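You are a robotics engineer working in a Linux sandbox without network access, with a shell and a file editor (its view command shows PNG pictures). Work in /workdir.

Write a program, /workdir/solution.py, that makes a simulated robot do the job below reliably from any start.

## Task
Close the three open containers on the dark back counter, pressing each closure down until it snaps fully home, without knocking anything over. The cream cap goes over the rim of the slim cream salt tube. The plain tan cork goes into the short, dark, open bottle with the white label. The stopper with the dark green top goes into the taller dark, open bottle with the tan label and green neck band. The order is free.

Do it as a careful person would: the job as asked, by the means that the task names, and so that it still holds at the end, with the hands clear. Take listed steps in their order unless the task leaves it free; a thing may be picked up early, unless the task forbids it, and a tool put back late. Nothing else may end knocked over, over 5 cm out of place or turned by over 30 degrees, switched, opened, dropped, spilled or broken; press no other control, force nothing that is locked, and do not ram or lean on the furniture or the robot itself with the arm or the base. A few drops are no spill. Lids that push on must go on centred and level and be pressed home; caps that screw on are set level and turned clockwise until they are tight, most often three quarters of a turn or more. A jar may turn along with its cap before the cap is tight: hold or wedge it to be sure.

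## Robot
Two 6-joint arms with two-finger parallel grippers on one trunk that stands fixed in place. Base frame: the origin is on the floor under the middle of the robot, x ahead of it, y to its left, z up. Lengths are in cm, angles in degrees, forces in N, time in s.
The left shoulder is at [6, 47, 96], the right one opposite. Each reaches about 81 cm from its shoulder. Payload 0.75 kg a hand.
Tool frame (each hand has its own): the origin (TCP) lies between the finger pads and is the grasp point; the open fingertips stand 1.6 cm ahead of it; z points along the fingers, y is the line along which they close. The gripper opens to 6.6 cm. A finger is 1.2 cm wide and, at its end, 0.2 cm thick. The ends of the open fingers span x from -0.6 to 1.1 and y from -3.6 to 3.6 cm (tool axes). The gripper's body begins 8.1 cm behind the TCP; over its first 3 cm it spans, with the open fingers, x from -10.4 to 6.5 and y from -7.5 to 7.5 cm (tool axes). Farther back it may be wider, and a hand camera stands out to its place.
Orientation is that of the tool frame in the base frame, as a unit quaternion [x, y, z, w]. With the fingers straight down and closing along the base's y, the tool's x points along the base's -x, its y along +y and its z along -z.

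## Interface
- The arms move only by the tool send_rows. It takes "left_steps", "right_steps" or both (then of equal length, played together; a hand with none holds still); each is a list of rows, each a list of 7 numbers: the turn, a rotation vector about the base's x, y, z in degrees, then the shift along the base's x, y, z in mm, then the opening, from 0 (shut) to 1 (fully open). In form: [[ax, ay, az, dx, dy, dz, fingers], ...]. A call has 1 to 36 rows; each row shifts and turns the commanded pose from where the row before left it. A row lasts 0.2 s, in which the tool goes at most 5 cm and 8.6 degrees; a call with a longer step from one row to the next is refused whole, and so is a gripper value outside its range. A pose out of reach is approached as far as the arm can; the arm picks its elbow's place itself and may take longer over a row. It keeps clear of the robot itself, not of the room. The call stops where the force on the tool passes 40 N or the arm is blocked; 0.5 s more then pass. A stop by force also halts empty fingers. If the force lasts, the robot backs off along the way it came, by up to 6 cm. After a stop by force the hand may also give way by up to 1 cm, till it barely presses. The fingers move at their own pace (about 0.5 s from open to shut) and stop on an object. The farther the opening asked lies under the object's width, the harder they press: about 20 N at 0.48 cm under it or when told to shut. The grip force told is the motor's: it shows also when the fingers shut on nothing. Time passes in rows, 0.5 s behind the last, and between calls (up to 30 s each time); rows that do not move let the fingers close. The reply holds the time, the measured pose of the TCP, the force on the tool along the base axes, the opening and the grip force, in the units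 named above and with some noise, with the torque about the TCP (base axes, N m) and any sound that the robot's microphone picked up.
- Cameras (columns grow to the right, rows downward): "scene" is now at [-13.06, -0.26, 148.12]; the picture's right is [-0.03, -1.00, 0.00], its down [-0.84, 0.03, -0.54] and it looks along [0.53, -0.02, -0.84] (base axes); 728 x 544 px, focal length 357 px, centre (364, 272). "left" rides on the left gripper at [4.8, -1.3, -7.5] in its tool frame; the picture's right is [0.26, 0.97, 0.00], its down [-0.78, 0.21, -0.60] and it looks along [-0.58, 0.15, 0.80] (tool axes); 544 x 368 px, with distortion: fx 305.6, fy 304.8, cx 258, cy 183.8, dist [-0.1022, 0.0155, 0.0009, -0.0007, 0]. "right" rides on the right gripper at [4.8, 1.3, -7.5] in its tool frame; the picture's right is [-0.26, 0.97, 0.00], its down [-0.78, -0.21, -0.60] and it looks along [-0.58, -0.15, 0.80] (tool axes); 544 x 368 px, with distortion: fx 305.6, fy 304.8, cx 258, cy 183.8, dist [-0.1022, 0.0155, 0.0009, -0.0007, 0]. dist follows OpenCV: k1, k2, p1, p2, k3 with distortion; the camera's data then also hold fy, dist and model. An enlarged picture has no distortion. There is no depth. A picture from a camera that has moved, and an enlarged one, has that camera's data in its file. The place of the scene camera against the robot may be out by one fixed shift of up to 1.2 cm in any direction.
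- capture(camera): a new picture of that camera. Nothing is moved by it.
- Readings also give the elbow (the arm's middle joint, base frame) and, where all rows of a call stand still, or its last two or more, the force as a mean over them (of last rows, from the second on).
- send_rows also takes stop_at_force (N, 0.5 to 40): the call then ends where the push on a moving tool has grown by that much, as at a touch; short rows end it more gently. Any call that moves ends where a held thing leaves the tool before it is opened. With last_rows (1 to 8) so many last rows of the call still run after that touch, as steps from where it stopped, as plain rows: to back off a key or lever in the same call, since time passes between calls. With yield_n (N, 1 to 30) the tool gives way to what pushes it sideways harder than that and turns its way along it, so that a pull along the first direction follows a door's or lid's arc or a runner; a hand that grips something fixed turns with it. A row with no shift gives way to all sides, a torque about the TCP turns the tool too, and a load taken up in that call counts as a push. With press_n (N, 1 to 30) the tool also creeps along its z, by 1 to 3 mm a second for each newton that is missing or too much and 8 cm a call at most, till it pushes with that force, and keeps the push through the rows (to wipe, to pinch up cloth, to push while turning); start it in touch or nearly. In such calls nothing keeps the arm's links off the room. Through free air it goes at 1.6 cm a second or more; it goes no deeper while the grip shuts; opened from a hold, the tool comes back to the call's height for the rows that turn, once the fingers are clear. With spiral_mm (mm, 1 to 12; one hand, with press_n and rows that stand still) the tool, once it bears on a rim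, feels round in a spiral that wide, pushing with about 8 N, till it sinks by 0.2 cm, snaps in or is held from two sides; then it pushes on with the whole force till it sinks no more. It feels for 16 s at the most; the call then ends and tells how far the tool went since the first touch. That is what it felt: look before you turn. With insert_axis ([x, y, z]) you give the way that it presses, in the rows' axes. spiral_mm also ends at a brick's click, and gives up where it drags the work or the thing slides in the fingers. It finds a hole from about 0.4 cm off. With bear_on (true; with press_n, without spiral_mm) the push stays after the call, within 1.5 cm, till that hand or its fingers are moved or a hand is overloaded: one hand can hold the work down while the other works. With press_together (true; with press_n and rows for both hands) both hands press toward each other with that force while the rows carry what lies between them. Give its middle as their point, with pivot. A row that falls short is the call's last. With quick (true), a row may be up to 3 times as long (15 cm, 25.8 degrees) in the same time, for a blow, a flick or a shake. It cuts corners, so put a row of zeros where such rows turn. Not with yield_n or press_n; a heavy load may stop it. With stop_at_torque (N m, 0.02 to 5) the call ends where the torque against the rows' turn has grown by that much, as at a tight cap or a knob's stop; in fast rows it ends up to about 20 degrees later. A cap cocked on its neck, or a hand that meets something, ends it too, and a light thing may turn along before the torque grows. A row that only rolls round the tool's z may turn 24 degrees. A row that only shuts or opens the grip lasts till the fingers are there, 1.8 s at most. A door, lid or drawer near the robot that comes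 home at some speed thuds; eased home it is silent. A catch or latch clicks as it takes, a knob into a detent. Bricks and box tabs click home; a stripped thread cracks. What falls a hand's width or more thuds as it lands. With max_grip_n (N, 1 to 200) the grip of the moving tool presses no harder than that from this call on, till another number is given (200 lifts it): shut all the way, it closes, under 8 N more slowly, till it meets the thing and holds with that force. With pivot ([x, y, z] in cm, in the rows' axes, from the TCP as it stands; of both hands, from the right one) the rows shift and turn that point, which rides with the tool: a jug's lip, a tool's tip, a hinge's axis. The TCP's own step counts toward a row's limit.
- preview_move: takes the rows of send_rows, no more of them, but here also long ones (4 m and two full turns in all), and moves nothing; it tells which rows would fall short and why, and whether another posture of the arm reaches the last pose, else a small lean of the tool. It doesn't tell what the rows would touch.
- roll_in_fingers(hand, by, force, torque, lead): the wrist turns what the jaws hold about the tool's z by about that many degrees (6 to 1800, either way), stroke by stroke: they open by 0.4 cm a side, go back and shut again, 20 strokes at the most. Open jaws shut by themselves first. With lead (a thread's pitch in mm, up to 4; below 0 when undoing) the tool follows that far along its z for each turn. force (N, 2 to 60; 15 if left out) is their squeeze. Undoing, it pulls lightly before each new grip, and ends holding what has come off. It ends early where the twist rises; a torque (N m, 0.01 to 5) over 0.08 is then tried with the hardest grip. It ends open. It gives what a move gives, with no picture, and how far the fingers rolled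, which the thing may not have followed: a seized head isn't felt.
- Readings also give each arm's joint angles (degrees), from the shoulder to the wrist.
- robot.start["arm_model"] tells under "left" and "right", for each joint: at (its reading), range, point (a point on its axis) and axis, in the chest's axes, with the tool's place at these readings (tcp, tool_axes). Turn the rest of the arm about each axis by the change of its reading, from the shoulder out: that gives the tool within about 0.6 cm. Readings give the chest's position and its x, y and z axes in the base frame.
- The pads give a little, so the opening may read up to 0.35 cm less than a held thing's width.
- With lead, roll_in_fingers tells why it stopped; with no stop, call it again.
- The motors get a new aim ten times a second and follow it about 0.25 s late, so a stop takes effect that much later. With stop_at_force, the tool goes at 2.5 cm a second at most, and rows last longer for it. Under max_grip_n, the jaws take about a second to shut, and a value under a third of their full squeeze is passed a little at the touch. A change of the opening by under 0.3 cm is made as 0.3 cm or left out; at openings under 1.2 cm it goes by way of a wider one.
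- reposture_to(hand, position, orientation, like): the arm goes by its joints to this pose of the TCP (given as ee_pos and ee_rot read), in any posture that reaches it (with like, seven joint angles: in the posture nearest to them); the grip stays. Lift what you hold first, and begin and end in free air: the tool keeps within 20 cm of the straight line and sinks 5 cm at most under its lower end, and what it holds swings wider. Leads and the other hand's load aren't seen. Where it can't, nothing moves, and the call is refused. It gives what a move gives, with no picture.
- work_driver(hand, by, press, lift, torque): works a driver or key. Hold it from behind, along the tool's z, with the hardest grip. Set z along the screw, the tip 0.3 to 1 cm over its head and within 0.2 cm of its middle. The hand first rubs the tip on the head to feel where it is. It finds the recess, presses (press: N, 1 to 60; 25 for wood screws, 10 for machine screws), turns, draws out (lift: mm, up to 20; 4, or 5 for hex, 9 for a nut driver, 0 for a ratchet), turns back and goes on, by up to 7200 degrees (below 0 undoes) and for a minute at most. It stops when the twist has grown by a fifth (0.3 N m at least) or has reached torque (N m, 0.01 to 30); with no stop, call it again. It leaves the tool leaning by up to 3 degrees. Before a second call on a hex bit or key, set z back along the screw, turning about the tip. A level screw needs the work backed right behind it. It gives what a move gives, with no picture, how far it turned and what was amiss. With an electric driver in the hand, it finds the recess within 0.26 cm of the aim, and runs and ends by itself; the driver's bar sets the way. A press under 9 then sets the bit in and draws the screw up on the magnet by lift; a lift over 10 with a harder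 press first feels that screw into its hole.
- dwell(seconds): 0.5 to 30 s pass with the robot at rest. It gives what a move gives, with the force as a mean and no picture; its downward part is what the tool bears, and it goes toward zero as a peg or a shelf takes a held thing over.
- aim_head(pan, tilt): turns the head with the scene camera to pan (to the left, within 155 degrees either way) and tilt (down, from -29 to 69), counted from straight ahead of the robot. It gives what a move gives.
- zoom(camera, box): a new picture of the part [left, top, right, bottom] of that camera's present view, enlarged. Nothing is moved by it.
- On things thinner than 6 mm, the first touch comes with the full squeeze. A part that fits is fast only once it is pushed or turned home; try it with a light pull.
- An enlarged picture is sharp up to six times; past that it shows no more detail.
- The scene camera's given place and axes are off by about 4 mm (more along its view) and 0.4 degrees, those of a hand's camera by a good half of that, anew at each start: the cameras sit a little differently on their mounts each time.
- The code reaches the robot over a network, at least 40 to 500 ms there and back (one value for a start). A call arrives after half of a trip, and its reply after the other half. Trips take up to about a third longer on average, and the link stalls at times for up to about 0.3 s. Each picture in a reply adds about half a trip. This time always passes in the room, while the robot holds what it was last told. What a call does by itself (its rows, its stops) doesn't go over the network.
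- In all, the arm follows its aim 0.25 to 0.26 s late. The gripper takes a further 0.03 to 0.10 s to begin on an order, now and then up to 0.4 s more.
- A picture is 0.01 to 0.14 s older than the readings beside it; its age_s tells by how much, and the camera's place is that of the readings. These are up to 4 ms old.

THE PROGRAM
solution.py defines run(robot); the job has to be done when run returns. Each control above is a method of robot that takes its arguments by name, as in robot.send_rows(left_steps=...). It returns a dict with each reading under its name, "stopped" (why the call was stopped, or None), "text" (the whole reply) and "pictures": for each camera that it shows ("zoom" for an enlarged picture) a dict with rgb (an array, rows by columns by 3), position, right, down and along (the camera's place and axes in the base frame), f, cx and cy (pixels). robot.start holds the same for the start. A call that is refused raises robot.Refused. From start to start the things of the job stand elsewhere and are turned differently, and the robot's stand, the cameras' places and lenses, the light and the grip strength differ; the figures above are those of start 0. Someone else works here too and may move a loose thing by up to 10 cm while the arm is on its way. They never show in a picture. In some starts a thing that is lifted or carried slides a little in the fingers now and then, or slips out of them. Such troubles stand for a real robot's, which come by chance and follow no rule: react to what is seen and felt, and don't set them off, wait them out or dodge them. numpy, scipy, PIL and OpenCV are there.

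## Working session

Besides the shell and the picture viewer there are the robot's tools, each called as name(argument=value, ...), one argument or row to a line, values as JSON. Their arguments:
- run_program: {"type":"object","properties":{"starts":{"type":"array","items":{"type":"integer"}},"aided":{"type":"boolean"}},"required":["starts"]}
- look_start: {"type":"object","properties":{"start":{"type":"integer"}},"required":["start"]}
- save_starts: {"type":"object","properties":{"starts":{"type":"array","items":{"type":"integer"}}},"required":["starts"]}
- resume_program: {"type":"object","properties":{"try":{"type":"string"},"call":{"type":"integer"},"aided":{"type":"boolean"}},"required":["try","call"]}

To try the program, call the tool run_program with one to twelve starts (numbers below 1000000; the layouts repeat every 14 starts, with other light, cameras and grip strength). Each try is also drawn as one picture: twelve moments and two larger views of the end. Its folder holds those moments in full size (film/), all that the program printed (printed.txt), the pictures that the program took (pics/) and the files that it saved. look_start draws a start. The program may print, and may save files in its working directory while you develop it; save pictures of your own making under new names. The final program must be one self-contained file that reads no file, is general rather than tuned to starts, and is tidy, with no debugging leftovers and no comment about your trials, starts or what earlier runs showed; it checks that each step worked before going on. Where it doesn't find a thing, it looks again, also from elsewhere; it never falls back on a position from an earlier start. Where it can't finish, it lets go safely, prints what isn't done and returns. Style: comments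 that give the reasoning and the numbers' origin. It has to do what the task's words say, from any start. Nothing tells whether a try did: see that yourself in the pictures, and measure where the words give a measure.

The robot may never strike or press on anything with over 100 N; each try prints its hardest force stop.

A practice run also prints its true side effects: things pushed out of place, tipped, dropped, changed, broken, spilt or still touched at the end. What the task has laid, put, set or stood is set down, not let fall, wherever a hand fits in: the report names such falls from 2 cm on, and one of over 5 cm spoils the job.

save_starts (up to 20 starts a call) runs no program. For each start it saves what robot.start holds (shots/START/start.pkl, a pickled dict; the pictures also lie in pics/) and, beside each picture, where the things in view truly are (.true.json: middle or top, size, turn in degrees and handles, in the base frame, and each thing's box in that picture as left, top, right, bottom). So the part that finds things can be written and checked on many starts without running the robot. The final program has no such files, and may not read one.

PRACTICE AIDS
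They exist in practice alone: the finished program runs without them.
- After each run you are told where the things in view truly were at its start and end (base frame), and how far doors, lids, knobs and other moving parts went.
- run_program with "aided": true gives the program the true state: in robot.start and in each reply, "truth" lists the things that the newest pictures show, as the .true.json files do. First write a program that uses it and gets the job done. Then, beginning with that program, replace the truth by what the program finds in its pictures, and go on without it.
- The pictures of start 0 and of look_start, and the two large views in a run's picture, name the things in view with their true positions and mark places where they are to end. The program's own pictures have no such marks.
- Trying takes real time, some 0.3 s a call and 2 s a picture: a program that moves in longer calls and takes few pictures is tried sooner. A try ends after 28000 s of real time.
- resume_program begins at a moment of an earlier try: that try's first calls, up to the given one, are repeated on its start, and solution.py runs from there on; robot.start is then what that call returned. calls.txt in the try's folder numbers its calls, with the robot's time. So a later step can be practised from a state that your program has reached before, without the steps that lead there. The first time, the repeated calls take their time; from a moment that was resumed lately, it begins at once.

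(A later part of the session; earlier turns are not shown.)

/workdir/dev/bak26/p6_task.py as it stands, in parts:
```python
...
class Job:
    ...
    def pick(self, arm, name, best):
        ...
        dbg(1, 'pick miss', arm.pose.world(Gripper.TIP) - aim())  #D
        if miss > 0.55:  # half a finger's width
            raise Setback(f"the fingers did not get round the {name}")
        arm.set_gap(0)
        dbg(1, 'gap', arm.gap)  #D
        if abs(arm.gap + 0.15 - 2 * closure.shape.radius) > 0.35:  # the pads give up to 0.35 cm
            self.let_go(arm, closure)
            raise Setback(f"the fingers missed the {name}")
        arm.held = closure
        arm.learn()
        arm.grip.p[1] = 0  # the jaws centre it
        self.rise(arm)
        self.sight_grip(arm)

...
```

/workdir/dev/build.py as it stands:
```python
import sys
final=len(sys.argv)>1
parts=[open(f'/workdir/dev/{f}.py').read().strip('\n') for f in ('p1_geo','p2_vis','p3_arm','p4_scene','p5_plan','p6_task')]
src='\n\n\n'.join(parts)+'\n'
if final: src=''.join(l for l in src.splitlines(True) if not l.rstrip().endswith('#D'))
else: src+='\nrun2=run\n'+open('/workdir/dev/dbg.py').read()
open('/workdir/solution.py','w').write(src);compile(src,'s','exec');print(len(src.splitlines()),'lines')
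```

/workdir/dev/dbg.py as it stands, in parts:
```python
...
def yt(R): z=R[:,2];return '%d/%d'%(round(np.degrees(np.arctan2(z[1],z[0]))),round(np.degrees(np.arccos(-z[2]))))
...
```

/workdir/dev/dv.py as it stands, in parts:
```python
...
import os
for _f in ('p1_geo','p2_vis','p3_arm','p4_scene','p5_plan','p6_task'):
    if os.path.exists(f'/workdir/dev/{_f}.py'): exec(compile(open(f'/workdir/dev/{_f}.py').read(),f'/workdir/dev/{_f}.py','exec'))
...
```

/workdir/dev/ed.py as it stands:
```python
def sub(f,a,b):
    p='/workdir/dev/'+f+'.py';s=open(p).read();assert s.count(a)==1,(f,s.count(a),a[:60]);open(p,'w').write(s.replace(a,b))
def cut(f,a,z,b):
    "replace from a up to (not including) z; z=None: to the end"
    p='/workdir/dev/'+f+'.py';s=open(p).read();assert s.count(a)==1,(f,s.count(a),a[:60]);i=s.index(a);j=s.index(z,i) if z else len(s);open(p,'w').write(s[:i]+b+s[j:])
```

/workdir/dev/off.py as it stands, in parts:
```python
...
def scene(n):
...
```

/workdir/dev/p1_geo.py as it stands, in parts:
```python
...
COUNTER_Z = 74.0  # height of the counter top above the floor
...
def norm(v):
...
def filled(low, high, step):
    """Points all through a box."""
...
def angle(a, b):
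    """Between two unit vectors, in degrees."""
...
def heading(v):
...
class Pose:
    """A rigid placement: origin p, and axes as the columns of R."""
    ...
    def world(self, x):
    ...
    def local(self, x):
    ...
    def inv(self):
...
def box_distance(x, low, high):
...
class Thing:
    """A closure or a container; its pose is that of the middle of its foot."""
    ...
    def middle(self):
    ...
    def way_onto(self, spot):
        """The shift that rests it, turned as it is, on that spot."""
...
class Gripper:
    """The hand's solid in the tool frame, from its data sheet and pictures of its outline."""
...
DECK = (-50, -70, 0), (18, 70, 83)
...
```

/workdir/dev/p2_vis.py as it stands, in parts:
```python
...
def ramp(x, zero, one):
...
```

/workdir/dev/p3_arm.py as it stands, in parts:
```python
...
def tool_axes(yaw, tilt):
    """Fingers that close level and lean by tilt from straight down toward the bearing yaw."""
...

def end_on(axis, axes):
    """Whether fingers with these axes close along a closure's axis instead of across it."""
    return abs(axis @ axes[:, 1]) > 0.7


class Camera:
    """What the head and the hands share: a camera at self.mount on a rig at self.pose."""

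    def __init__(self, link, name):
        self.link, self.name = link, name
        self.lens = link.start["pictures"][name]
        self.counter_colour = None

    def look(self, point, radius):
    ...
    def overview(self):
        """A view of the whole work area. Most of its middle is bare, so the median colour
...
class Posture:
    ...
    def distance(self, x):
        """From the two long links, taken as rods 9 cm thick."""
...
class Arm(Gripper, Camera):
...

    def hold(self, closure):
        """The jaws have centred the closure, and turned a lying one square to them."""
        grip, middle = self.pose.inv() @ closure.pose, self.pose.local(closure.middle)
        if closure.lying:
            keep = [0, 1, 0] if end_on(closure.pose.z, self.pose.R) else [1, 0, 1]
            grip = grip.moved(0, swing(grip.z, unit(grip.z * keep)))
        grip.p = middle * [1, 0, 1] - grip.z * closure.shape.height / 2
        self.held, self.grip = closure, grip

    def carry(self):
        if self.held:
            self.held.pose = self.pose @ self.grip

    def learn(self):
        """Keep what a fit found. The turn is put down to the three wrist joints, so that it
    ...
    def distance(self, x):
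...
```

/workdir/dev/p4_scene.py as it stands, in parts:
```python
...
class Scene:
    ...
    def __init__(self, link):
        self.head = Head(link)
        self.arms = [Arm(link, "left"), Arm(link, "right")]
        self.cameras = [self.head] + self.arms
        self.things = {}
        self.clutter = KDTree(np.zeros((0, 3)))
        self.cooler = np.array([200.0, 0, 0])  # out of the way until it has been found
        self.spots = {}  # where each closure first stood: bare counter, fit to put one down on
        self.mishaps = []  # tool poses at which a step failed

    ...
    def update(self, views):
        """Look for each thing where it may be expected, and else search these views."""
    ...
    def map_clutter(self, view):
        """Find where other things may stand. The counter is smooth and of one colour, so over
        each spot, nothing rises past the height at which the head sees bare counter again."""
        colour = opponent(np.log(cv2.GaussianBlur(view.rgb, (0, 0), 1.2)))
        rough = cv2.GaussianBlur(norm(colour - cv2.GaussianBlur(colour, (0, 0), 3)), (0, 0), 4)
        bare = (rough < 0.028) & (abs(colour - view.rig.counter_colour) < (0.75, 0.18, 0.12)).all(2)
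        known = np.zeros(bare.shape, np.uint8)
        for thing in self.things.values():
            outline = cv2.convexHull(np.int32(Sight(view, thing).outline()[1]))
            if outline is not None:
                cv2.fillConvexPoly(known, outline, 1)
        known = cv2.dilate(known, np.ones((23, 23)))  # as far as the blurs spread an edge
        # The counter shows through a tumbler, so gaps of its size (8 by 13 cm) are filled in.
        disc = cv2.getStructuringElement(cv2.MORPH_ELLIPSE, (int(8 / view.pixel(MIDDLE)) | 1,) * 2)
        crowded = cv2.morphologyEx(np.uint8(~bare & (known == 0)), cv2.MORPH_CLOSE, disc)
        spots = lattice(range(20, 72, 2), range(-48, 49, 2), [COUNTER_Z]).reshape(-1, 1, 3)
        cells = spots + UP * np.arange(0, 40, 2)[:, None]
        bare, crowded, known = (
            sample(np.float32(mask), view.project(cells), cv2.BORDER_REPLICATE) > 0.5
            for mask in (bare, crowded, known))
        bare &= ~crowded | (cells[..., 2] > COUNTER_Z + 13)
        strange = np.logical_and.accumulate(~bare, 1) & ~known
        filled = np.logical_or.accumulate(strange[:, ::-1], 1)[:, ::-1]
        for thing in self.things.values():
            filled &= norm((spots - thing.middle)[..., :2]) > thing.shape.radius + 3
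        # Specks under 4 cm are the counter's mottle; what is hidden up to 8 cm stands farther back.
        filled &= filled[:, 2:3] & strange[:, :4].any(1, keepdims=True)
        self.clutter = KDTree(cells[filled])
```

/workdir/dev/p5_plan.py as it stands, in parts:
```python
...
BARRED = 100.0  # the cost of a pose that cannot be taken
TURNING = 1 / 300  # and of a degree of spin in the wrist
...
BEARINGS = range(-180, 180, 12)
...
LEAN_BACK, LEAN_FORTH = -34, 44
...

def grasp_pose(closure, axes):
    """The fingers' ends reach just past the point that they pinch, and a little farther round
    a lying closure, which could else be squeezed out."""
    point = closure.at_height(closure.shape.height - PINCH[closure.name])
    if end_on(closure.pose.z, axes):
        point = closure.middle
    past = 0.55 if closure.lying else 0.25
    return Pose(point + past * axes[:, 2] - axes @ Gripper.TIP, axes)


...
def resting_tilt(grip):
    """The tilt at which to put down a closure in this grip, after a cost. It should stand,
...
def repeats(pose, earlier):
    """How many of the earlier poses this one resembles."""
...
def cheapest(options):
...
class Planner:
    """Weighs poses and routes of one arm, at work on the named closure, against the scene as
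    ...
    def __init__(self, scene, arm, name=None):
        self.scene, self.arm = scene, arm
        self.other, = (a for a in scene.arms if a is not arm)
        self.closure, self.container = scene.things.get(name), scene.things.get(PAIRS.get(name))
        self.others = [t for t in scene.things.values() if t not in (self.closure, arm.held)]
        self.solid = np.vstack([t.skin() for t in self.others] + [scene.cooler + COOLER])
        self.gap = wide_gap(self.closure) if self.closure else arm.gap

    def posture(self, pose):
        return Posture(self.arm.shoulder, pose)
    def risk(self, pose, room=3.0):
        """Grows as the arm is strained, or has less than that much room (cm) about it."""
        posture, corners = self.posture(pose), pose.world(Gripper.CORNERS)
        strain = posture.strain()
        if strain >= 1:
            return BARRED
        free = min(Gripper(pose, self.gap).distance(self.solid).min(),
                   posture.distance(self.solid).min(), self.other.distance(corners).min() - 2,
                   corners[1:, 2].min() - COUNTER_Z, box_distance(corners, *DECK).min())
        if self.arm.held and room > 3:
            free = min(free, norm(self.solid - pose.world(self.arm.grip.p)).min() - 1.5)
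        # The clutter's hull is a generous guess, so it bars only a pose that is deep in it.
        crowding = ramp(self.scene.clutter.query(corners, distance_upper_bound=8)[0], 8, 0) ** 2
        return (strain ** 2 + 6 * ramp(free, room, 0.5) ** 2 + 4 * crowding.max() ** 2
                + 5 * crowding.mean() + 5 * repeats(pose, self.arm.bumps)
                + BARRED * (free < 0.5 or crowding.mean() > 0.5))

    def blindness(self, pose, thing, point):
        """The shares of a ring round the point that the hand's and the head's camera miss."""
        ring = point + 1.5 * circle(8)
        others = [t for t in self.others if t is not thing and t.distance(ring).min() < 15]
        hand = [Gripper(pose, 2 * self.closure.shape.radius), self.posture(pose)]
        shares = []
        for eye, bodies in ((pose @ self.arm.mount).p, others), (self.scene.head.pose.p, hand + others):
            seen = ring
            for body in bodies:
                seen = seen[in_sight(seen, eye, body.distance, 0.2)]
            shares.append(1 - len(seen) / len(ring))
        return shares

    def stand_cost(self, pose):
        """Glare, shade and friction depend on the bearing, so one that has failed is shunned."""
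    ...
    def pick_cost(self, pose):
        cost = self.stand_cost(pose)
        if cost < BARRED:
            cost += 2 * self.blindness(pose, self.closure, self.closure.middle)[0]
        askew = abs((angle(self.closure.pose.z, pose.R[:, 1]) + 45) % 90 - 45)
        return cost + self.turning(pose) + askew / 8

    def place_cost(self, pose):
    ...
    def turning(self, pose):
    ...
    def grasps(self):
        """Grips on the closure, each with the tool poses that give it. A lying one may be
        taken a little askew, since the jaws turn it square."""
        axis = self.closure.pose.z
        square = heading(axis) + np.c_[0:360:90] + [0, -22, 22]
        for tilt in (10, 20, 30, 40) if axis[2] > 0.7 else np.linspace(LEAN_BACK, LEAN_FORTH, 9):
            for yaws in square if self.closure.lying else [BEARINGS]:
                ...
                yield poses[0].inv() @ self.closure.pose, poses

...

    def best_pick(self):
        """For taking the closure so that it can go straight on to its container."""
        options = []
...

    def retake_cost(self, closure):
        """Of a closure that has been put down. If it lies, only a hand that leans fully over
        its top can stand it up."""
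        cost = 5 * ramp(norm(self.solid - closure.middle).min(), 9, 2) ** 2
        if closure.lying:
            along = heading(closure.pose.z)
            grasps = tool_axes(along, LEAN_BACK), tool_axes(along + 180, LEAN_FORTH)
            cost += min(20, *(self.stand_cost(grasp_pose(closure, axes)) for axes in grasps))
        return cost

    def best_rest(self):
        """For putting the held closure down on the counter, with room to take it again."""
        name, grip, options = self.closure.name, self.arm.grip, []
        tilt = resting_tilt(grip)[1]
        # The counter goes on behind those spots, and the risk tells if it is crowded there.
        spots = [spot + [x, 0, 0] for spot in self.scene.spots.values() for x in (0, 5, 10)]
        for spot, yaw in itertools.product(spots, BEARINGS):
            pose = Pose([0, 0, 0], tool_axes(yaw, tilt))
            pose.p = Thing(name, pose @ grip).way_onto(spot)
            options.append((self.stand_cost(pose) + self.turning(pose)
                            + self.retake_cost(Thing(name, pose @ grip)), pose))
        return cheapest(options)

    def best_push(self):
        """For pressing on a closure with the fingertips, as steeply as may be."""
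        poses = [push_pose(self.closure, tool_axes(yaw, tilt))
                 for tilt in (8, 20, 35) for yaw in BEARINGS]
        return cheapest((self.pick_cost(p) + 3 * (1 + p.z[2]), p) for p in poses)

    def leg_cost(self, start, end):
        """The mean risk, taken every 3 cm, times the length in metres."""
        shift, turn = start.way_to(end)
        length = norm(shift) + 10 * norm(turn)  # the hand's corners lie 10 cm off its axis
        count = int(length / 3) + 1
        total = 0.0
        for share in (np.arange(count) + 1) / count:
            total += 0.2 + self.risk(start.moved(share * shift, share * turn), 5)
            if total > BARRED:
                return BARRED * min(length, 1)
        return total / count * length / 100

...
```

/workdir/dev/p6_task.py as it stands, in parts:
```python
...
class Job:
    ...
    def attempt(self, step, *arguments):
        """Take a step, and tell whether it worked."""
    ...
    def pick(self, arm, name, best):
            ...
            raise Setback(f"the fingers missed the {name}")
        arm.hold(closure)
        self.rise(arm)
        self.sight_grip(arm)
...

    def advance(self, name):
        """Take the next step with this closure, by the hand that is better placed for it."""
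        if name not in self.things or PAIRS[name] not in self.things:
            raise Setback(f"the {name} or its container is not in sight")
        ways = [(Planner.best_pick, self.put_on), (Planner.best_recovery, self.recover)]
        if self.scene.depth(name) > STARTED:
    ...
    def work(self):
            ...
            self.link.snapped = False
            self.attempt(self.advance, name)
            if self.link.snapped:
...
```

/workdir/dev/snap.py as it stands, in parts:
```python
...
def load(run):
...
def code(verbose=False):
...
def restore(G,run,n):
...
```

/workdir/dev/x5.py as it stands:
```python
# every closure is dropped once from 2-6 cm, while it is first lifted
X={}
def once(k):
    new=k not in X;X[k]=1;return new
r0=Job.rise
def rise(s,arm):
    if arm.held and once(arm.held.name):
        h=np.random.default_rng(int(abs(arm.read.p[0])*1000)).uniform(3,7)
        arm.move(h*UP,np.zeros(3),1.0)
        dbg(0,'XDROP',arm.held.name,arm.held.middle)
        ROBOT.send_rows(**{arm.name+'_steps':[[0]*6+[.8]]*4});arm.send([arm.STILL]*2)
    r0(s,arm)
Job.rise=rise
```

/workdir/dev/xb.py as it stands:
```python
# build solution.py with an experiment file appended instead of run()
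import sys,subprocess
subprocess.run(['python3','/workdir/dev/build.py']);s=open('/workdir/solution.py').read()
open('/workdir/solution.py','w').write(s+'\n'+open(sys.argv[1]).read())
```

run_program(
  starts=[42,43,44,47,51],
  aided=true,
)

```text
start 42: the program ran to its end; ended at 1201 s after 1053 calls; force stops 0; side effects: none; picture: runs/027_start42/film.png
truly, at the start (base frame, cm): salt tube middle [47.9, 2.4, 78.4], turned 42.0 degrees; gin bottle middle [46.2, 23.2, 82.1], turned 103.0 degrees; gin bottle middle [45.9, -21.1, 84.5], turned -171.0 degrees; gin bottle stopper middle [41.0, 6.0, 75.5], turned -90.0 degrees; syrup bottle cap middle [56.0, -24.0, 94.6], turned -98.0 degrees; salt tube cap middle [43.0, -2.0, 75.0], turned -90.0 degrees; gin bottle stopper middle [42.0, -10.0, 75.5], turned -90.0 degrees; tall ribbed glass middle [57.0, 17.6, 80.2], turned -46.0 degrees; ribbed glass middle [57.0, 26.0, 78.4], turned -57.0 degrees; syrup bottle middle [56.0, -24.0, 84.6], turned -98.0 degrees
truly, at the end (base frame, cm): salt tube middle [47.9, 2.4, 78.4], turned 42.0 degrees; gin bottle middle [46.2, 23.2, 82.1], turned 103.0 degrees; gin bottle middle [45.9, -21.1, 84.5], turned -171.0 degrees; gin bottle stopper middle [45.9, -21.1, 95.0], turned -74.0 degrees; gin bottle stopper middle [46.2, 23.2, 90.1], turned -149.0 degrees; syrup bottle cap middle [56.0, -24.0, 94.6], turned -98.0 degrees; salt tube cap middle [41.2, 5.7, 75.5], turned -103.0 degrees; tall ribbed glass middle [57.0, 17.6, 80.2], turned -46.0 degrees; ribbed glass middle [57.0, 26.0, 78.4], turned -57.0 degrees; wine cooler door middle [55.8, -50.1, 97.5], turned to 0.0 degrees (shut 0.0, open 88.0); syrup bottle middle [56.0, -24.0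, 84.6], turned -98.0 degrees; ribbed glass middle [57.0, 34.0, 78.4], turned -68.0 degrees; vermouth bottle cap middle [63.5, -40.6, 106.2], turned -97.0 degrees; tall ribbed glass middle [57.0, 42.5, 80.2], turned -79.0 degrees
truly, parts that move: wine cooler door turns from 0 (shut) to 88 (open) degrees: 0 at the start, 0 to 0 on the way, 0 at the end; middle drawer slides from 0 (shut) to 360 (open) mm: 0 at the start, 0 to 0 on the way, 0 at the end
Setback: the cork slipped out of the fingers
Setback: the stopper slipped out of the fingers
Setback: the cap slipped out of the fingers
Setback: the left hand has no room to work on the cap
Setback: the stopper sits badly in the fingers
Not done: the cap is not snapped home on its container.

start 43: the program ran to its end; ended at 1059 s after 959 calls; force stops 0; side effects: none; picture: runs/027_start43/film.png
truly, at the start (base frame, cm): salt tube middle [42.1, -0.4, 78.4], turned -6.0 degrees; gin bottle middle [41.2, 19.0, 82.1], turned 10.0 degrees; gin bottle middle [40.3, -17.5, 84.5], turned 103.0 degrees; syrup bottle cap middle [51.0, -19.0, 94.6], turned -98.0 degrees; gin bottle stopper middle [37.0, -5.0, 75.5], turned -90.0 degrees; syrup bottle middle [51.0, -19.0, 84.6], turned -98.0 degrees; gin bottle stopper middle [36.0, 11.0, 75.5], turned -90.0 degrees; salt tube cap middle [38.0, 3.0, 75.0], turned -90.0 degrees; tall ribbed glass middle [52.0, 22.6, 80.2], turned -46.0 degrees; wine cooler door middle [50.8, -45.1, 97.5], turned to 0.0 degrees (shut 0.0, open 88.0); vermouth bottle middle [58.5, -35.6, 92.7], turned -97.0 degrees; ribbed glass middle [52.0, 31.0, 78.4], turned -57.0 degrees; ribbed glass middle [60.5, 13.1, 78.4], turned 9.0 degrees; ribbed glass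 middle [60.5, 21.4, 78.4], turned -2.0 degrees; ribbed glass middle [52.0, 39.0, 78.4], turned -68.0 degrees; tall ribbed glass middle [60.5, 29.8, 80.2], turned -13.0 degrees
truly, at the end (base frame, cm): salt tube middle [42.1, -0.4, 78.4], turned -6.0 degrees; gin bottle middle [41.2, 19.0, 82.1], turned 10.0 degrees; gin bottle middle [40.3, -17.5, 84.5], turned 103.0 degrees; gin bottle stopper middle [40.3, -17.5, 95.0], turned -139.0 degrees; gin bottle stopper middle [41.2, 19.0, 90.1], turned -97.0 degrees; syrup bottle cap middle [51.0, -19.0, 94.6], turned -98.0 degrees; wine cooler door middle [50.8, -45.1, 97.5], turned to 0.0 degrees (shut 0.0, open 88.0); vermouth bottle cap middle [58.5, -35.6, 106.2], turned -97.0 degrees; syrup bottle middle [51.0, -19.0, 84.6], turned -98.0 degrees; salt tube cap middle [37.5, -4.3, 75.5], turned -77.0 degrees; tall ribbed glass middle [52.0, 22.6, 80.2], turned -46.0 degrees; vermouth bottle middle [58.5, -35.6, 92.7], turned -97.0 degrees; ribbed glass middle [52.0, 31.0, 78.4], turned -57.0 degrees; ribbed glass middle [52.0, 39.0, 78.4], turned -68.0 degrees
truly, parts that move: wine cooler door turns from 0 (shut) to 88 (open) degrees: 0 at the start, 0 to 0 on the way, 0 at the end; middle drawer slides from 0 (shut) to 360 (open) mm: 0 at the start, 0 to 0 on the way, 0 at the end; right drawer slides from 0 (shut) to 360 (open) mm: 0 at the start, 0 to 0 on the way, 0 at the end
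Setback: the cork slipped out of the fingers
Setback: the stopper slipped out of the fingers
Setback: the cap slipped out of the fingers
Not done: the cap is not snapped home on its container.

start 44: the program ran to its end; ended at 1347 s after 1156 calls; force stops 0; side effects: rocks was pushed out of place; picture: runs/027_start44/film.png
truly, at the start (base frame, cm): 
truly, at the end (base frame, cm): salt tube middle [38.8, 9.7, 78.4], turned -39.0 degrees; gin bottle middle [33.5, 28.1, 82.1], turned 57.0 degrees; gin bottle middle [41.6, -2.8, 84.5], turned 65.0 degrees; gin bottle stopper middle [33.5, 28.1, 90.1], turned -136.0 degrees; syrup bottle cap middle [46.0, -14.0, 94.6], turned -98.0 degrees; wine cooler door middle [45.8, -40.1, 97.5], turned to 0.0 degrees (shut 0.0, open 88.0); vermouth bottle cap middle [53.5, -30.6, 106.2], turned -97.0 degrees; gin bottle stopper middle [41.6, -2.8, 95.0], turned 87.0 degrees; tall ribbed glass middle [45.4, 26.6, 77.6], turned -59.0 degrees; vermouth bottle middle [53.5, -30.6, 92.7], turned -97.0 degrees; syrup bottle middle [46.0, -14.0, 84.6], turned -98.0 degrees; ribbed glass middle [47.0, 36.3, 78.4], turned -56.0 degrees; salt tube cap middle [33.3, 6.5, 75.5], turned 164.0 degrees; ball scoop middle [58.4, -36.4, 122.3], turned -145.0 degrees; ribbed glass middle [47.0, 44.0, 78.4], turned -68.0 degrees; tall ribbed glass middle [55.5, 34.8, 80.2], turned -13.0 degrees
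truly, parts that move: wine cooler door turns from 0 (shut) to 88 (open) degrees: 0 at the start, 0 to 0 on the way, 0 at the end; middle drawer slides from 0 (shut) to 360 (open) mm: 0 at the start, 0 to 0 on the way, 0 at the end
Setback: the cork slipped out of the fingers
Setback: the stopper slipped out of the fingers
Setback: the cap slipped out of the fingers
Setback: the fingers missed the cap
Setback: the fingers missed the cap
Setback: the fingers missed the cap
Not done: the cap is not snapped home on its container.

start 47: the program ran to its end; ended at 1097 s after 899 calls; force stops 0; side effects: none; picture: runs/027_start47/film.png
truly, at the start (base frame, cm): salt tube middle [42.9, 3.4, 78.4], turned 144.0 degrees; gin bottle middle [36.1, 27.7, 82.1], turned 44.0 degrees; gin bottle middle [40.7, -13.6, 84.5], turned 154.0 degrees; syrup bottle cap middle [51.0, -14.0, 94.6], turned -98.0 degrees; gin bottle stopper middle [37.0, 0.0, 75.5], turned -90.0 degrees; salt tube cap middle [38.0, 8.0, 75.0], turned -90.0 degrees; syrup bottle middle [51.0, -14.0, 84.6], turned -98.0 degrees; gin bottle stopper middle [36.0, 16.0, 75.5], turned -90.0 degrees; tall ribbed glass middle [52.0, 27.6, 80.2], turned -46.0 degrees; vermouth bottle cap middle [58.5, -30.6, 106.2], turned -97.0 degrees; ribbed glass middle [52.0, 36.0, 78.4], turned -57.0 degrees; ribbed glass middle [60.5, 18.1, 78.4], turned 9.0 degrees; wine cooler door middle [50.8, -40.1, 97.5], turned to 0.0 degrees (shut 0.0, open 88.0); ribbed glass middle [60.5, 26.4, 78.4], turned -2.0 degrees; vermouth bottle middle [58.5, -30.6, 92.7], turned -97.0 degrees; tall ribbed glass middle [60.5, 34.8, 80.2], turned -13.0 degrees
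truly, at the end (base frame, cm): salt tube middle [42.6, 3.5, 78.4], turned 144.0 degrees; gin bottle middle [36.1, 27.7, 82.1], turned 44.0 degrees; gin bottle middle [40.7, -13.6, 84.5], turned 153.0 degrees; gin bottle stopper middle [36.1, 27.7, 90.1], turned 133.0 degrees; gin bottle stopper middle [40.7, -13.6, 95.0], turned 8.0 degrees; wine cooler door middle [50.8, -40.1, 97.5], turned to 0.0 degrees (shut 0.0, open 88.0); syrup bottle cap middle [51.0, -14.0, 94.6], turned -98.0 degrees; vermouth bottle cap middle [58.5, -30.6, 106.2], turned -97.0 degrees; tall ribbed glass middle [52.0, 27.6, 80.2], turned -46.0 degrees; salt tube cap middle [42.6, 3.5, 82.1], turned -40.0 degrees; ribbed glass middle [52.0, 36.0, 78.4], turned -57.0 degrees; syrup bottle middle [51.0, -14.0, 84.6], turned -98.0 degrees; vermouth bottle middle [58.5, -30.6, 92.7], turned -97.0 degrees; white aperitif bottle cap middle [59.0, -45.8, 106.7], turned -106.0 degrees; ribbed glass middle [52.0, 44.0, 78.4], turned -68.0 degrees; ball scoop middle [63.4, -36.4, 122.3], turned -145.0 degrees
truly, parts that move: wine cooler door turns from 0 (shut) to 88 (open) degrees: 0 at the start, 0 to 0 on the way, 0 at the end; middle drawer slides from 0 (shut) to 360 (open) mm: 0 at the start, 0 to 0 on the way, 0 at the end; right drawer slides from 0 (shut) to 360 (open) mm: 0 at the start, 0 to 0 on the way, 0 at the end
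Setback: the cork slipped out of the fingers
Setback: the stopper slipped out of the fingers
Setback: the cap slipped out of the fingers
Setback: the stopper is not clearly seen over its container
Setback: the stopper is not clearly seen over its container
Setback: the stopper is not clearly seen over its container
Setback: the stopper is not clearly seen over its container
Setback: the left hand has no room to work on the cap
Setback: the right hand has no room to work on the stopper
Setback: the right hand has no room to work on the stopper
Setback: the right hand has no room to work on the stopper
Setback: the right hand has no room to work on the stopper
All three closures have snapped home.

start 51: the program ran to its end; ended at 1143 s after 993 calls; force stops 0; side effects: none; picture: runs/027_start51/film.png
truly, at the start (base frame, cm): salt tube middle [37.6, -1.4, 78.4], turned -97.0 degrees; gin bottle middle [42.7, 21.7, 82.1], turned -38.0 degrees; gin bottle middle [45.7, -25.2, 84.5], turned -91.0 degrees; syrup bottle cap middle [56.0, -24.0, 94.6], turned -98.0 degrees; gin bottle stopper middle [42.0, -10.0, 75.5], turned -90.0 degrees; salt tube cap middle [43.0, -2.0, 75.0], turned -90.0 degrees; syrup bottle middle [56.0, -24.0, 84.6], turned -98.0 degrees; gin bottle stopper middle [41.0, 6.0, 75.5], turned -90.0 degrees; tall ribbed glass middle [57.0, 17.6, 80.2], turned -46.0 degrees; wine cooler door middle [55.8, -50.1, 97.5], turned to 0.0 degrees (shut 0.0, open 88.0); vermouth bottle middle [63.5, -40.6, 92.7], turned -97.0 degrees
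truly, at the end (base frame, cm): salt tube middle [37.5, -1.1, 78.4], turned -96.0 degrees; gin bottle middle [42.7, 21.7, 82.1], turned -38.0 degrees; gin bottle middle [45.7, -25.2, 84.5], turned -91.0 degrees; gin bottle stopper middle [45.7, -25.2, 95.0], turned -14.0 degrees; gin bottle stopper middle [42.7, 21.7, 90.1], turned -29.0 degrees; syrup bottle cap middle [56.0, -24.0, 94.6], turned -98.0 degrees; salt tube cap middle [37.5, -1.1, 82.1], turned -142.0 degrees; wine cooler door middle [55.8, -50.1, 97.5], turned to 0.0 degrees (shut 0.0, open 88.0); syrup bottle middle [56.0, -24.0, 84.6], turned -98.0 degrees; tall ribbed glass middle [57.0, 17.6, 80.2], turned -46.0 degrees; ribbed glass middle [57.0, 26.0, 78.4], turned -57.0 degrees; vermouth bottle cap middle [63.5, -40.6, 106.2], turned -97.0 degrees; ribbed glass middle [57.0, 34.0, 78.4], turned -68.0 degrees; tall ribbed glass middle [57.0, 42.5, 80.2], turned -79.0 degrees
truly, parts that move: wine cooler door turns from 0 (shut) to 88 (open) degrees: 0 at the start, 0 to 0 on the way, 0 at the end; middle drawer slides from 0 (shut) to 360 (open) mm: 0 at the start, 0 to 0 on the way, 0 at the end
Setback: the cork slipped out of the fingers
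Setback: the stopper slipped out of the fingers
Setback: the cap slipped out of the fingers
Setback: the cap is not clearly seen over its container
Setback: the cap is not clearly seen over its container
Setback: the cap is not clearly seen over its container
Setback: the cap is not clearly seen over its container
Setback: the right hand finds no clear way
All three closures have snapped home.
```

```bash
cd /workdir/dev; python3 build.py; python3 clr.py 027 | cut -c1-130; python3 rep.py 027 | sed -e 's/<\[[0-9]*\] XDROP[^>]*> <[^>]*>/DROP/' -e 's/ is not clearly seen over its container/ unseen/g' -e 's/route[0-9.]*\[[0-9]*\] //g' -e 's/<\[[0-9]*\] NOWAY>/N/g' | grep -v "DROP *$" | grep "start\|cap.*>" | cut -c1-150
```

```text
1884 lines
027_start42 [-0.6 -0. ] tall 1.0[316r] short 1.4[236l] handle 1.5[765r] tube 2.3[28l] door 3.7[765r]
027_start43 [ 0.2 -0.6] tall 1.0[576r] short 1.2[269l] tube 1.7[396r]
027_start44 [-0.5 -0.3] glass -0.7[221l] tube 0.4[236l] tall 0.9[919r] short 1.1[546l] handle 3.4[935r] wall 3.8[819r]
027_start47 [-0.6  0.1] glass -0.9[735l] short 0.8[841l] tube 1.3[522r] tall 2.1[511r]
027_start51 [-0.7  0.2] tube 0.2[760r] tall 1.1[656r] short 1.5[239l] glass 3.5[788l]
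027_start42 calls 1053 Not done: the cap is not snapped home on its conta 
  [351] RECO cap l 21.17 -72/34 ->rest-36/44 
  [518]  cap l 107.19 142/34 <[518] the left hand has no room to work on the cap> 
  [625] RECO cap l 13.32 -38/15 ->rest-24/20 
  [788] RECO cap l 12.61 -23/15 ->rest-12/20 
  [857] RECO cap l 12.66 -13/15 ->rest-24/20 
  [927] RECO cap l 12.64 -25/15 ->rest-12/20 
  [995] RECO cap l 12.54 -12/15 ->rest-12/20
027_start43 calls 959 Not done: the cap is not snapped home on its conta 
  [376] RECO cap r 23.05 72/34 ->rest24/44 
  [555] RECO cap r 15.85 26/5 ->rest12/10 
  [621] RECO cap r 12.66 13/15 ->rest12/20 
  [696] RECO cap r 12.97 12/15 ->rest12/20 
  [764] RECO cap r 12.91 13/15 ->rest12/20 
  [832] RECO cap r 13.22 13/15 ->rest12/20 
  [901] RECO cap r 13.10 12/15 ->rest12/20
027_start44 calls 1156 Not done: the cap is not snapped home on its conta 
  [370] RECO cap l 22.14 48/34 ->rest-48/44 
  [572] RECO cap r 14.60 -49/15 ->rest48/18 
  [695] RECO cap r 9.86 46/44 b0.3 slid0.2[776] ->rest48/34 
  [858] RECO cap r 25.13 48/34 ->rest72/34 
  [960]  cap l 16.22 51/34 <[1005] the fingers missed the cap> 
  [1042]  cap r 14.60 51/34 <[1066] the fingers missed the cap> 
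  [1095]  cap l 17.83 51/34 <[1141] the fingers missed the cap>
027_start47 calls 899 All three closures have snapped home. 
  [408] RECO cap l 103.60 -141/34 <[408] the left hand has no room to work on the cap> 
  [561] RECO cap l 20.63 -168/34 ->rest24/44 
  [731]  cap l 14.05 -155/34 ->-72/59 IN SNAP F19 dr0.28 d1.66 
027_start51 calls 993 All three closures have snapped home. 
  [370] RECO cap r 19.80 84/34 ->rest0/44 
  [453] RECO cap r 13.92 2/24 ->rest-12/30 
  [532] RECO cap r 12.83 -11/5 ->rest-156/10 
  [614]  cap r 11.37 24/44 ->108/39 <[672] the cap unseen> ->137/36 <[685] the cap unseen> ->82/35 <[698] the cap unseen> ->139/35 <[711] the cap unse
  [775]  cap l 6.80 -72/40 ->-119/38 r r r r IN SNAP F16 dr0.17 d1.75
```

```bash
cd /workdir/dev; cat > u21.py <<'E'
# least distance of the hand to the (fresh) clutter map along logged paths: all cells / cells up to 13 cm
from snap import *
G=code();Pose=G['Pose'];Rot=G['Rotation']
for run in sys.argv[1:]:
    st,log,S=load(run);j=restore(G,run,[s['n'] for s in S if 'watch' in s['stack']][0]);sc=j.scene
    j.r.i=[s['n'] for s in S if 'overview' in s['stack']][0]-1;sc.map_clutter(sc.head.overview());C=sc.clutter.data;C=C[C[:,0]>30];o=[]
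    for nm,P in(('all',C),('low',C[C[:,2]<87])):
        R=[]
        for s in S:
            for a,d in zip('lr',s['arms']):
                D=G['Gripper'](Pose(*d['poses']['pose']),float(d['gap'])).distance(P);R.append((round(D.min(),1),s['n'],a,P[D.argmin()].astype(int).tolist()))
        o.append('%s %s [%d%s] %s'%(nm,*min(R)))
    print(run,*o)
E
python3 u21.py 027_start44 027_start47 023_start34 024_start1008 024_start1009 024_start1011 024_start1014 024_start1016 024_start1018 024_start1020 024_start1021 021_start142 019_start9 019_start11
```

```text
027_start44 all -2.8 [305l] [50, 22, 112] low -0.0 [222l] [50, 22, 84]
027_start47 all -2.6 [733l] [54, 22, 98] low -2.2 [736l] [56, 22, 86]
023_start34 all -1.9 [449l] [48, 16, 88] low -1.4 [906r] [48, -14, 80]
024_start1008 all 3.7 [128l] [54, 20, 100] low 6.2 [128l] [54, 20, 86]
024_start1009 all 4.2 [151r] [50, -26, 110] low 8.5 [77l] [52, 26, 86]
024_start1011 all 2.6 [248r] [42, -18, 98] low 4.6 [145r] [42, -18, 78]
024_start1014 all 3.5 [54l] [46, 14, 110] low 4.6 [43l] [40, 12, 78]
024_start1016 all 5.1 [159r] [50, -22, 112] low 6.8 [46l] [44, 26, 86]
024_start1018 all 2.7 [299r] [44, -20, 94] low 2.7 [299r] [44, -20, 82]
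024_start1020 all 3.5 [64l] [44, 22, 108] low 9.0 [300r] [50, -22, 86]
024_start1021 all 2.5 [268l] [44, 26, 100] low 5.7 [288l] [44, 26, 86]
021_start142 all 1.7 [354l] [46, 24, 110] low 6.5 [41l] [44, 24, 86]
019_start9 all 3.5 [166r] [52, -22, 104] low 7.1 [80l] [54, 18, 86]
019_start11 all 5.3 [235l] [58, 16, 100] low 8.0 [308l] [58, 16, 86]
```

```bash
cd /workdir/dev; mkdir -p bak27; cp p?_*.py bak27/; cat > e1.py <<'E'
from ed import *
sub('p4_scene','''        self.clutter = KDTree(np.zeros((0, 3)))
''','''        self.clutter = KDTree(np.zeros((0, 3)))  # points where other things may be
        self.glassware = np.zeros((0, 3))  # those of them that are too tall for a shadow
        self.wary = True  # whether the hands must keep off those
''')
sub('p4_scene','''        self.clutter = KDTree(cells[filled])''','''        self.clutter = KDTree(cells[filled])
        # From 10 cm up; over 24 cm, what the head sees is the back wall.
        self.glassware = cells[:, :13][filled[:, :13] & filled[:, 5:6]]''')
cut('p5_plan','''        posture, corners = self.posture(pose), pose.world''','''    def blindness''','''        scene, posture = self.scene, self.posture(pose)
        strain = posture.strain()
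        if strain >= 1:
            return BARRED
        hand, corners = Gripper(pose, self.gap), pose.world(Gripper.CORNERS)
        free = min(hand.distance(self.solid).min(),
                   posture.distance(self.solid).min(), self.other.distance(corners).min() - 2,
                   corners[1:, 2].min() - COUNTER_Z, box_distance(corners, *DECK).min())
        if self.arm.held and room > 3:
            free = min(free, norm(self.solid - pose.world(self.arm.grip.p)).min() - 1.5)
        # The clutter's hull is only a guess, so it gets a wider berth than the known things.
        crowding = ramp(scene.clutter.query(corners, distance_upper_bound=8)[0], 8, 0) ** 2
        if free < 0.5 or crowding.mean() > 0.5 or (
                scene.wary and crowding.max() > 0.1 and any(hand.distance(scene.glassware) < 2.5)):
            return BARRED
        return (strain ** 2 + 6 * ramp(free, room, 0.5) ** 2 + 4 * crowding.max() ** 2
                + 5 * crowding.mean() + 5 * repeats(pose, self.arm.bumps))

''')
cut('p5_plan','''    def best_pick(self):''','''    def best_push''','''    def retake_cost(self, closure):
        """Of a closure that has been put down. If it lies, only a hand that leans fully over
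        its top can stand it up."""
        cost = 5 * ramp(norm(self.solid - closure.middle).min(), 9, 2) ** 2
        if closure.lying:
            along = heading(closure.pose.z)
            key = (*np.rint(closure.middle[:2]), round(along / 12))
            if key not in self.retakes:
                grasps = tool_axes(along, LEAN_BACK), tool_axes(along + 180, LEAN_FORTH)
                self.retakes[key] = min(self.stand_cost(grasp_pose(closure, g)) for g in grasps)
            cost += min(self.retakes[key], 20)
        return cost

    def rests(self, grip):
        """Costs and tool poses for putting a closure in this grip down on the counter: where
        one first stood, or farther from the counter's edge."""
        (cost, tilt), name, options = resting_tilt(grip), self.closure.name, []
        spots = [spot + [x, 0, 0] for spot in self.scene.spots.values() for x in (0, 7)]
        for spot, yaw in itertools.product(spots, BEARINGS[::2]):
            pose = Pose([0, 0, 0], tool_axes(yaw, tilt))
            pose.p = Thing(name, pose @ grip).way_onto(spot)
            if (risk := self.stand_cost(pose)) < BARRED:
                options.append((cost + risk + self.retake_cost(Thing(name, pose @ grip)), pose))
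        return options

    def best_grasp(self, ends):
        """For taking the closure, in view of the ends (places or rests) that a grip allows."""
        options = []
        for grip, poses in self.grasps():
            picks = [(cost, pose) for pose in poses if (cost := self.pick_cost(pose)) < BARRED]
            after = picks and [(cost, self.posture(pose).spin) for cost, pose in ends(grip)]
            for cost, pose in picks if after else ():
                spin = self.posture(pose).spin
                cost += min(then + TURNING * abs(spin - there) for then, there in after)
                options.append((cost, pose))
        return cheapest(options)

    def best_end(self, ends):
        return cheapest((cost + self.turning(pose), pose) for cost, pose in ends(self.arm.grip))

    def best_pick(self):
        return self.best_grasp(self.places)

    def best_place(self):
        return self.best_end(self.places)

    def best_recovery(self):
        return self.best_grasp(self.rests)

    def best_rest(self):
        return self.best_end(self.rests)

''')
sub('p6_task','''    def advance(self, name):
''','''    def advance(self, name, wary):
''')
sub('p6_task','''        ways = [(Planner.best_pick, self.put_on)''','''        # A hand that leans far over to a fallen closure could sweep a glass down. For an upright
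        # one it leans little, so there a shadow mistaken for a glass need not bar it for good.
        self.scene.wary = wary or self.things[name].lean > 45
        ways = [(Planner.best_pick, self.put_on)''')
sub('p6_task','self.attempt(self.advance, name)','self.attempt(self.advance, name, rounds[name] > 4)')
E
python3 e1.py; python3 xb.py x5.py; cat > u19.py <<'E'
from snap import *
import time
G=code(True);P=G['Planner'];yt=G['yt'];G['dbg']=lambda *a:0
for run,n,name in(('027_start42',780,'cap'),('027_start43',690,'cap'),('027_start44',190,'cork'),('027_start42',340,'cap')):
    S=load(run)[2];n=[s['n'] for s in S if s['n']<n and 'survey' in s['stack'] and 'overview' in s['stack'] and 'search' not in s['stack']][-3]
    j=restore(G,run,n);sc=j.scene;sc.things.update(restore(G,run,[s['n'] for s in S if s['n']>n and 'watch' in s['stack']][0]).things);sc.map_clutter(sc.head.overview());sc.spots={k:j.cap+d for k,d in zip('abc',([0,0,74],[-2,8,74],[-1,-8,74]))}
    for a in sc.arms:
        t=time.time();p=P(sc,a,name);c,g=p.best_recovery();o=[run,n,a.name,'%.1f %.1f'%(p.best_pick()[0],c),g and yt(g.R)]
        if c<100: a.held=p.closure;a.grip=g.inv()@a.held.pose;c,g=P(sc,a,name).best_rest();o+=['rest %.1f'%c,yt(g.R),g.p,(g@a.grip).z];a.held=None
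        print(*o,'t%.0f'%(time.time()-t))
E
python3 u19.py; grep -B4 "missed the cap" ../runs/027_start44/dbg.txt | grep "pick look\|gap\|miss " | cut -c1-130
```

```text
1903 lines
 [1003] pick look [32.38  6.19 75.52] [-0.29 -0.96  0.03] cap[33.0, 6.6, 75.5]t90
 [1003] pick miss [-0.03 -0.02 -0.11]
 [1004] gap 3.31
 [1064] pick look [32.73  6.12 75.46] [-0.29 -0.96 -0.01] cap[33.3, 6.5, 75.5]t90
 [1064] pick miss [-0.   -0.02 -0.05]
 [1065] gap 3.31
 [1139] pick look [32.42  6.16 75.51] [-0.3  -0.95  0.03] cap[33.0, 6.6, 75.5]t90
 [1139] pick miss [-0.05 -0.03  0.11]
 [1140] gap 3.31Traceback (most recent call last):
  File "/workdir/dev/u19.py", line 8, in <module>
    t=time.time();p=P(sc,a,name);c,g=p.best_recovery();o=[run,n,a.name,'%.1f %.1f'%(p.best_pick()[0],c),g and yt(g.R)]
                                     ~~~~~~~~~~~~~~~^^
  File "/workdir/solution.py", line 1447, in best_recovery
    return self.best_grasp(self.rests)
           ~~~~~~~~~~~~~~~^^^^^^^^^^^^
  File "/workdir/solution.py", line 1430, in best_grasp
    after = picks and [(cost, self.posture(pose).spin) for cost, pose in ends(grip)]
                                                                         ~~~~^^^^^^
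  File "/workdir/solution.py", line 1422, in rests
    options.append((cost + risk + self.retake_cost(Thing(name, pose @ grip)), pose))
                                  ~~~~~~~~~~~~~~~~^^^^^^^^^^^^^^^^^^^^^^^^^^
  File "/workdir/solution.py", line 1407, in retake_cost
    if key not in self.retakes:
                  ^^^^^^^^^^^^
AttributeError: 'Planner' object has no attribute 'retakes'
```

```bash
cd /workdir/dev; cat > e1.py <<'E'
from ed import *
sub('p5_plan','''        """Grips on the closure, each with the tool poses that give it. A lying one may be
        taken a little askew, since the jaws turn it square."""
        axis = self.closure.pose.z
        square = heading(axis) + np.c_[0:360:90] + [0, -22, 22]
''','''        """Grips on the closure, each with the tool poses that give it."""
        axis = self.closure.pose.z
        square = heading(axis) + np.c_[0:360:90]
''')
sub('p5_plan','''        askew = abs((angle(self.closure.pose.z, pose.R[:, 1]) + 45) % 90 - 45)
        return cost + self.turning(pose) + askew / 8
''','''        return cost + self.turning(pose)
''')
sub('p6_task','''        arm.hold(closure)
''','''        arm.held = closure
        arm.learn()
        arm.grip.p[1] -= arm.pose.local(closure.middle)[1]  # the jaws centre it
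''')
cut('p3_arm','    def hold(self','    def carry(self','')
cut('p3_arm','def end_on','class Camera:','')
sub('p5_plan','def grasp_pose','''def end_on(axis, axes):
    """Whether fingers with these axes close along a closure's axis instead of across it."""
    return abs(axis @ axes[:, 1]) > 0.7


def grasp_pose''')
sub('p5_plan','''if self.closure else arm.gap
''','''if self.closure else arm.gap
        self.retakes = {}  # costs that have been worked out already, by place and bearing
''')
E
python3 e1.py; python3 xb.py x5.py; python3 u19.py; (python3 u16.py 024_start1008 024_start1009 021_start142 024_start1011 021_start144 019_start5 024_start1014 > /tmp/a.txt &) ; python3 u16.py 019_start7 024_start1016 019_start9 024_start1018 019_start11 024_start1020 024_start1021 > /tmp/b.txt; sleep 15; cat /tmp/a.txt /tmp/b.txt | sed -e 's/ -\?[0-9]*\/[0-9]*//g'
```

```text
1895 lines
027_start42 770 left 100.0 23.8 -113/5 rest 18.8 12/10 [41.11  6.02 76.55] [-0.21  0.98  0.01] t1
027_start42 770 right 100.0 40.2 67/34 rest 34.5 -12/10 [ 42.11 -10.02  76.55] [-0.21 -0.98  0.01] t0
027_start43 674 left 100.0 100.0 None t0
027_start43 674 right 100.0 30.2 12/5 rest 24.7 -168/10 [37.45 -4.9  76.53] [-0.97 -0.21  0.09] t1
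027_start44 149 left 100.0 37.4 0/5 rest 34.4 60/44 [30.86 15.75 76.49] [ 0.31  0.55 -0.78] t2
027_start44 149 right 100.0 100.0 None t0
027_start42 326 left 100.0 46.8 -84/44 rest 43.4 -72/34 [40.7   6.94 76.53] [ 0.3  -0.93 -0.21] t1
027_start42 326 right 100.0 40.6 48/5 rest 40.1 -12/44 [48.31 -9.85 76.79] [ 0.62 -0.13 -0.78] t2
start1008 | l 2.9 r8 > 2.9 r11 | r 2.8 r10 > 2.6 r21 | r 5.1 r15 > 3.8 r9
start1009 | l 3.3 r9 > 2.7 r18 | r 2.7 r15 > 2.5 r20 | l 3.7 r8 > 3.6 r9
start142  | l 3.5 r8 > 2.9 r9 | l 3.9 r9 > 3.3 r10 | l 4.0 r8 > 3.4 r11
start1011 | l 4.5 r20 > 2.7 r28 | r 4.8 r8 > 3.8 r13 | r 4.1 r9 > 3.4 r19
start144  | l 3.6 r13 > 2.7 r22 | l 6.3 r10 > 4.4 r12 | l 3.9 r9 > 3.3 r9
start5    | l 3.2 r10 > 2.4 r16 | r 3.2 r11 > 3.0 r15 | l 3.4 r8 > 3.3 r6
start1014 | l 2.8 r14 > 2.4 r10 | r 3.5 r26 > 2.4 r26 | r 5.5 r14 > 3.2 r19
start7    | l 5.4 r31 > 2.3 r30 | r 2.8 r10 > 2.6 r10 | r 5.5 r13 > 3.2 r15
start1016 | l 7.9 r24 > 2.7 r47 | r 4.2 r32 > 2.5 r43 | l 3.3 r11 > 3.1 r9
start9    | l 2.5 r8 > 2.4 r8 | r 4.2 r7 > 3.9 r11 | r 7.4 r19 > 3.2 r23
start1018 | l 3.6 r12 > 2.8 r18 | r 4.0 r22 > 2.5 r32 | r 5.7 r10 > 5.5 r14
start11   | l 4.9 r21 > 3.1 r30 | l 5.2 r11 > 4.1 r13 | l 3.9 r10 > 3.3 r8
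start1020 | l 6.4 r17 > 3.2 r39 | r 7.1 r17 > 3.0 r57 | r 4.4 r11 > 3.5 r32
start1021 | l 3.9 r7 > 2.7 r12 | l 7.1 r11 > 3.8 r22 | l 6.0 r9 > 3.8 r27
```

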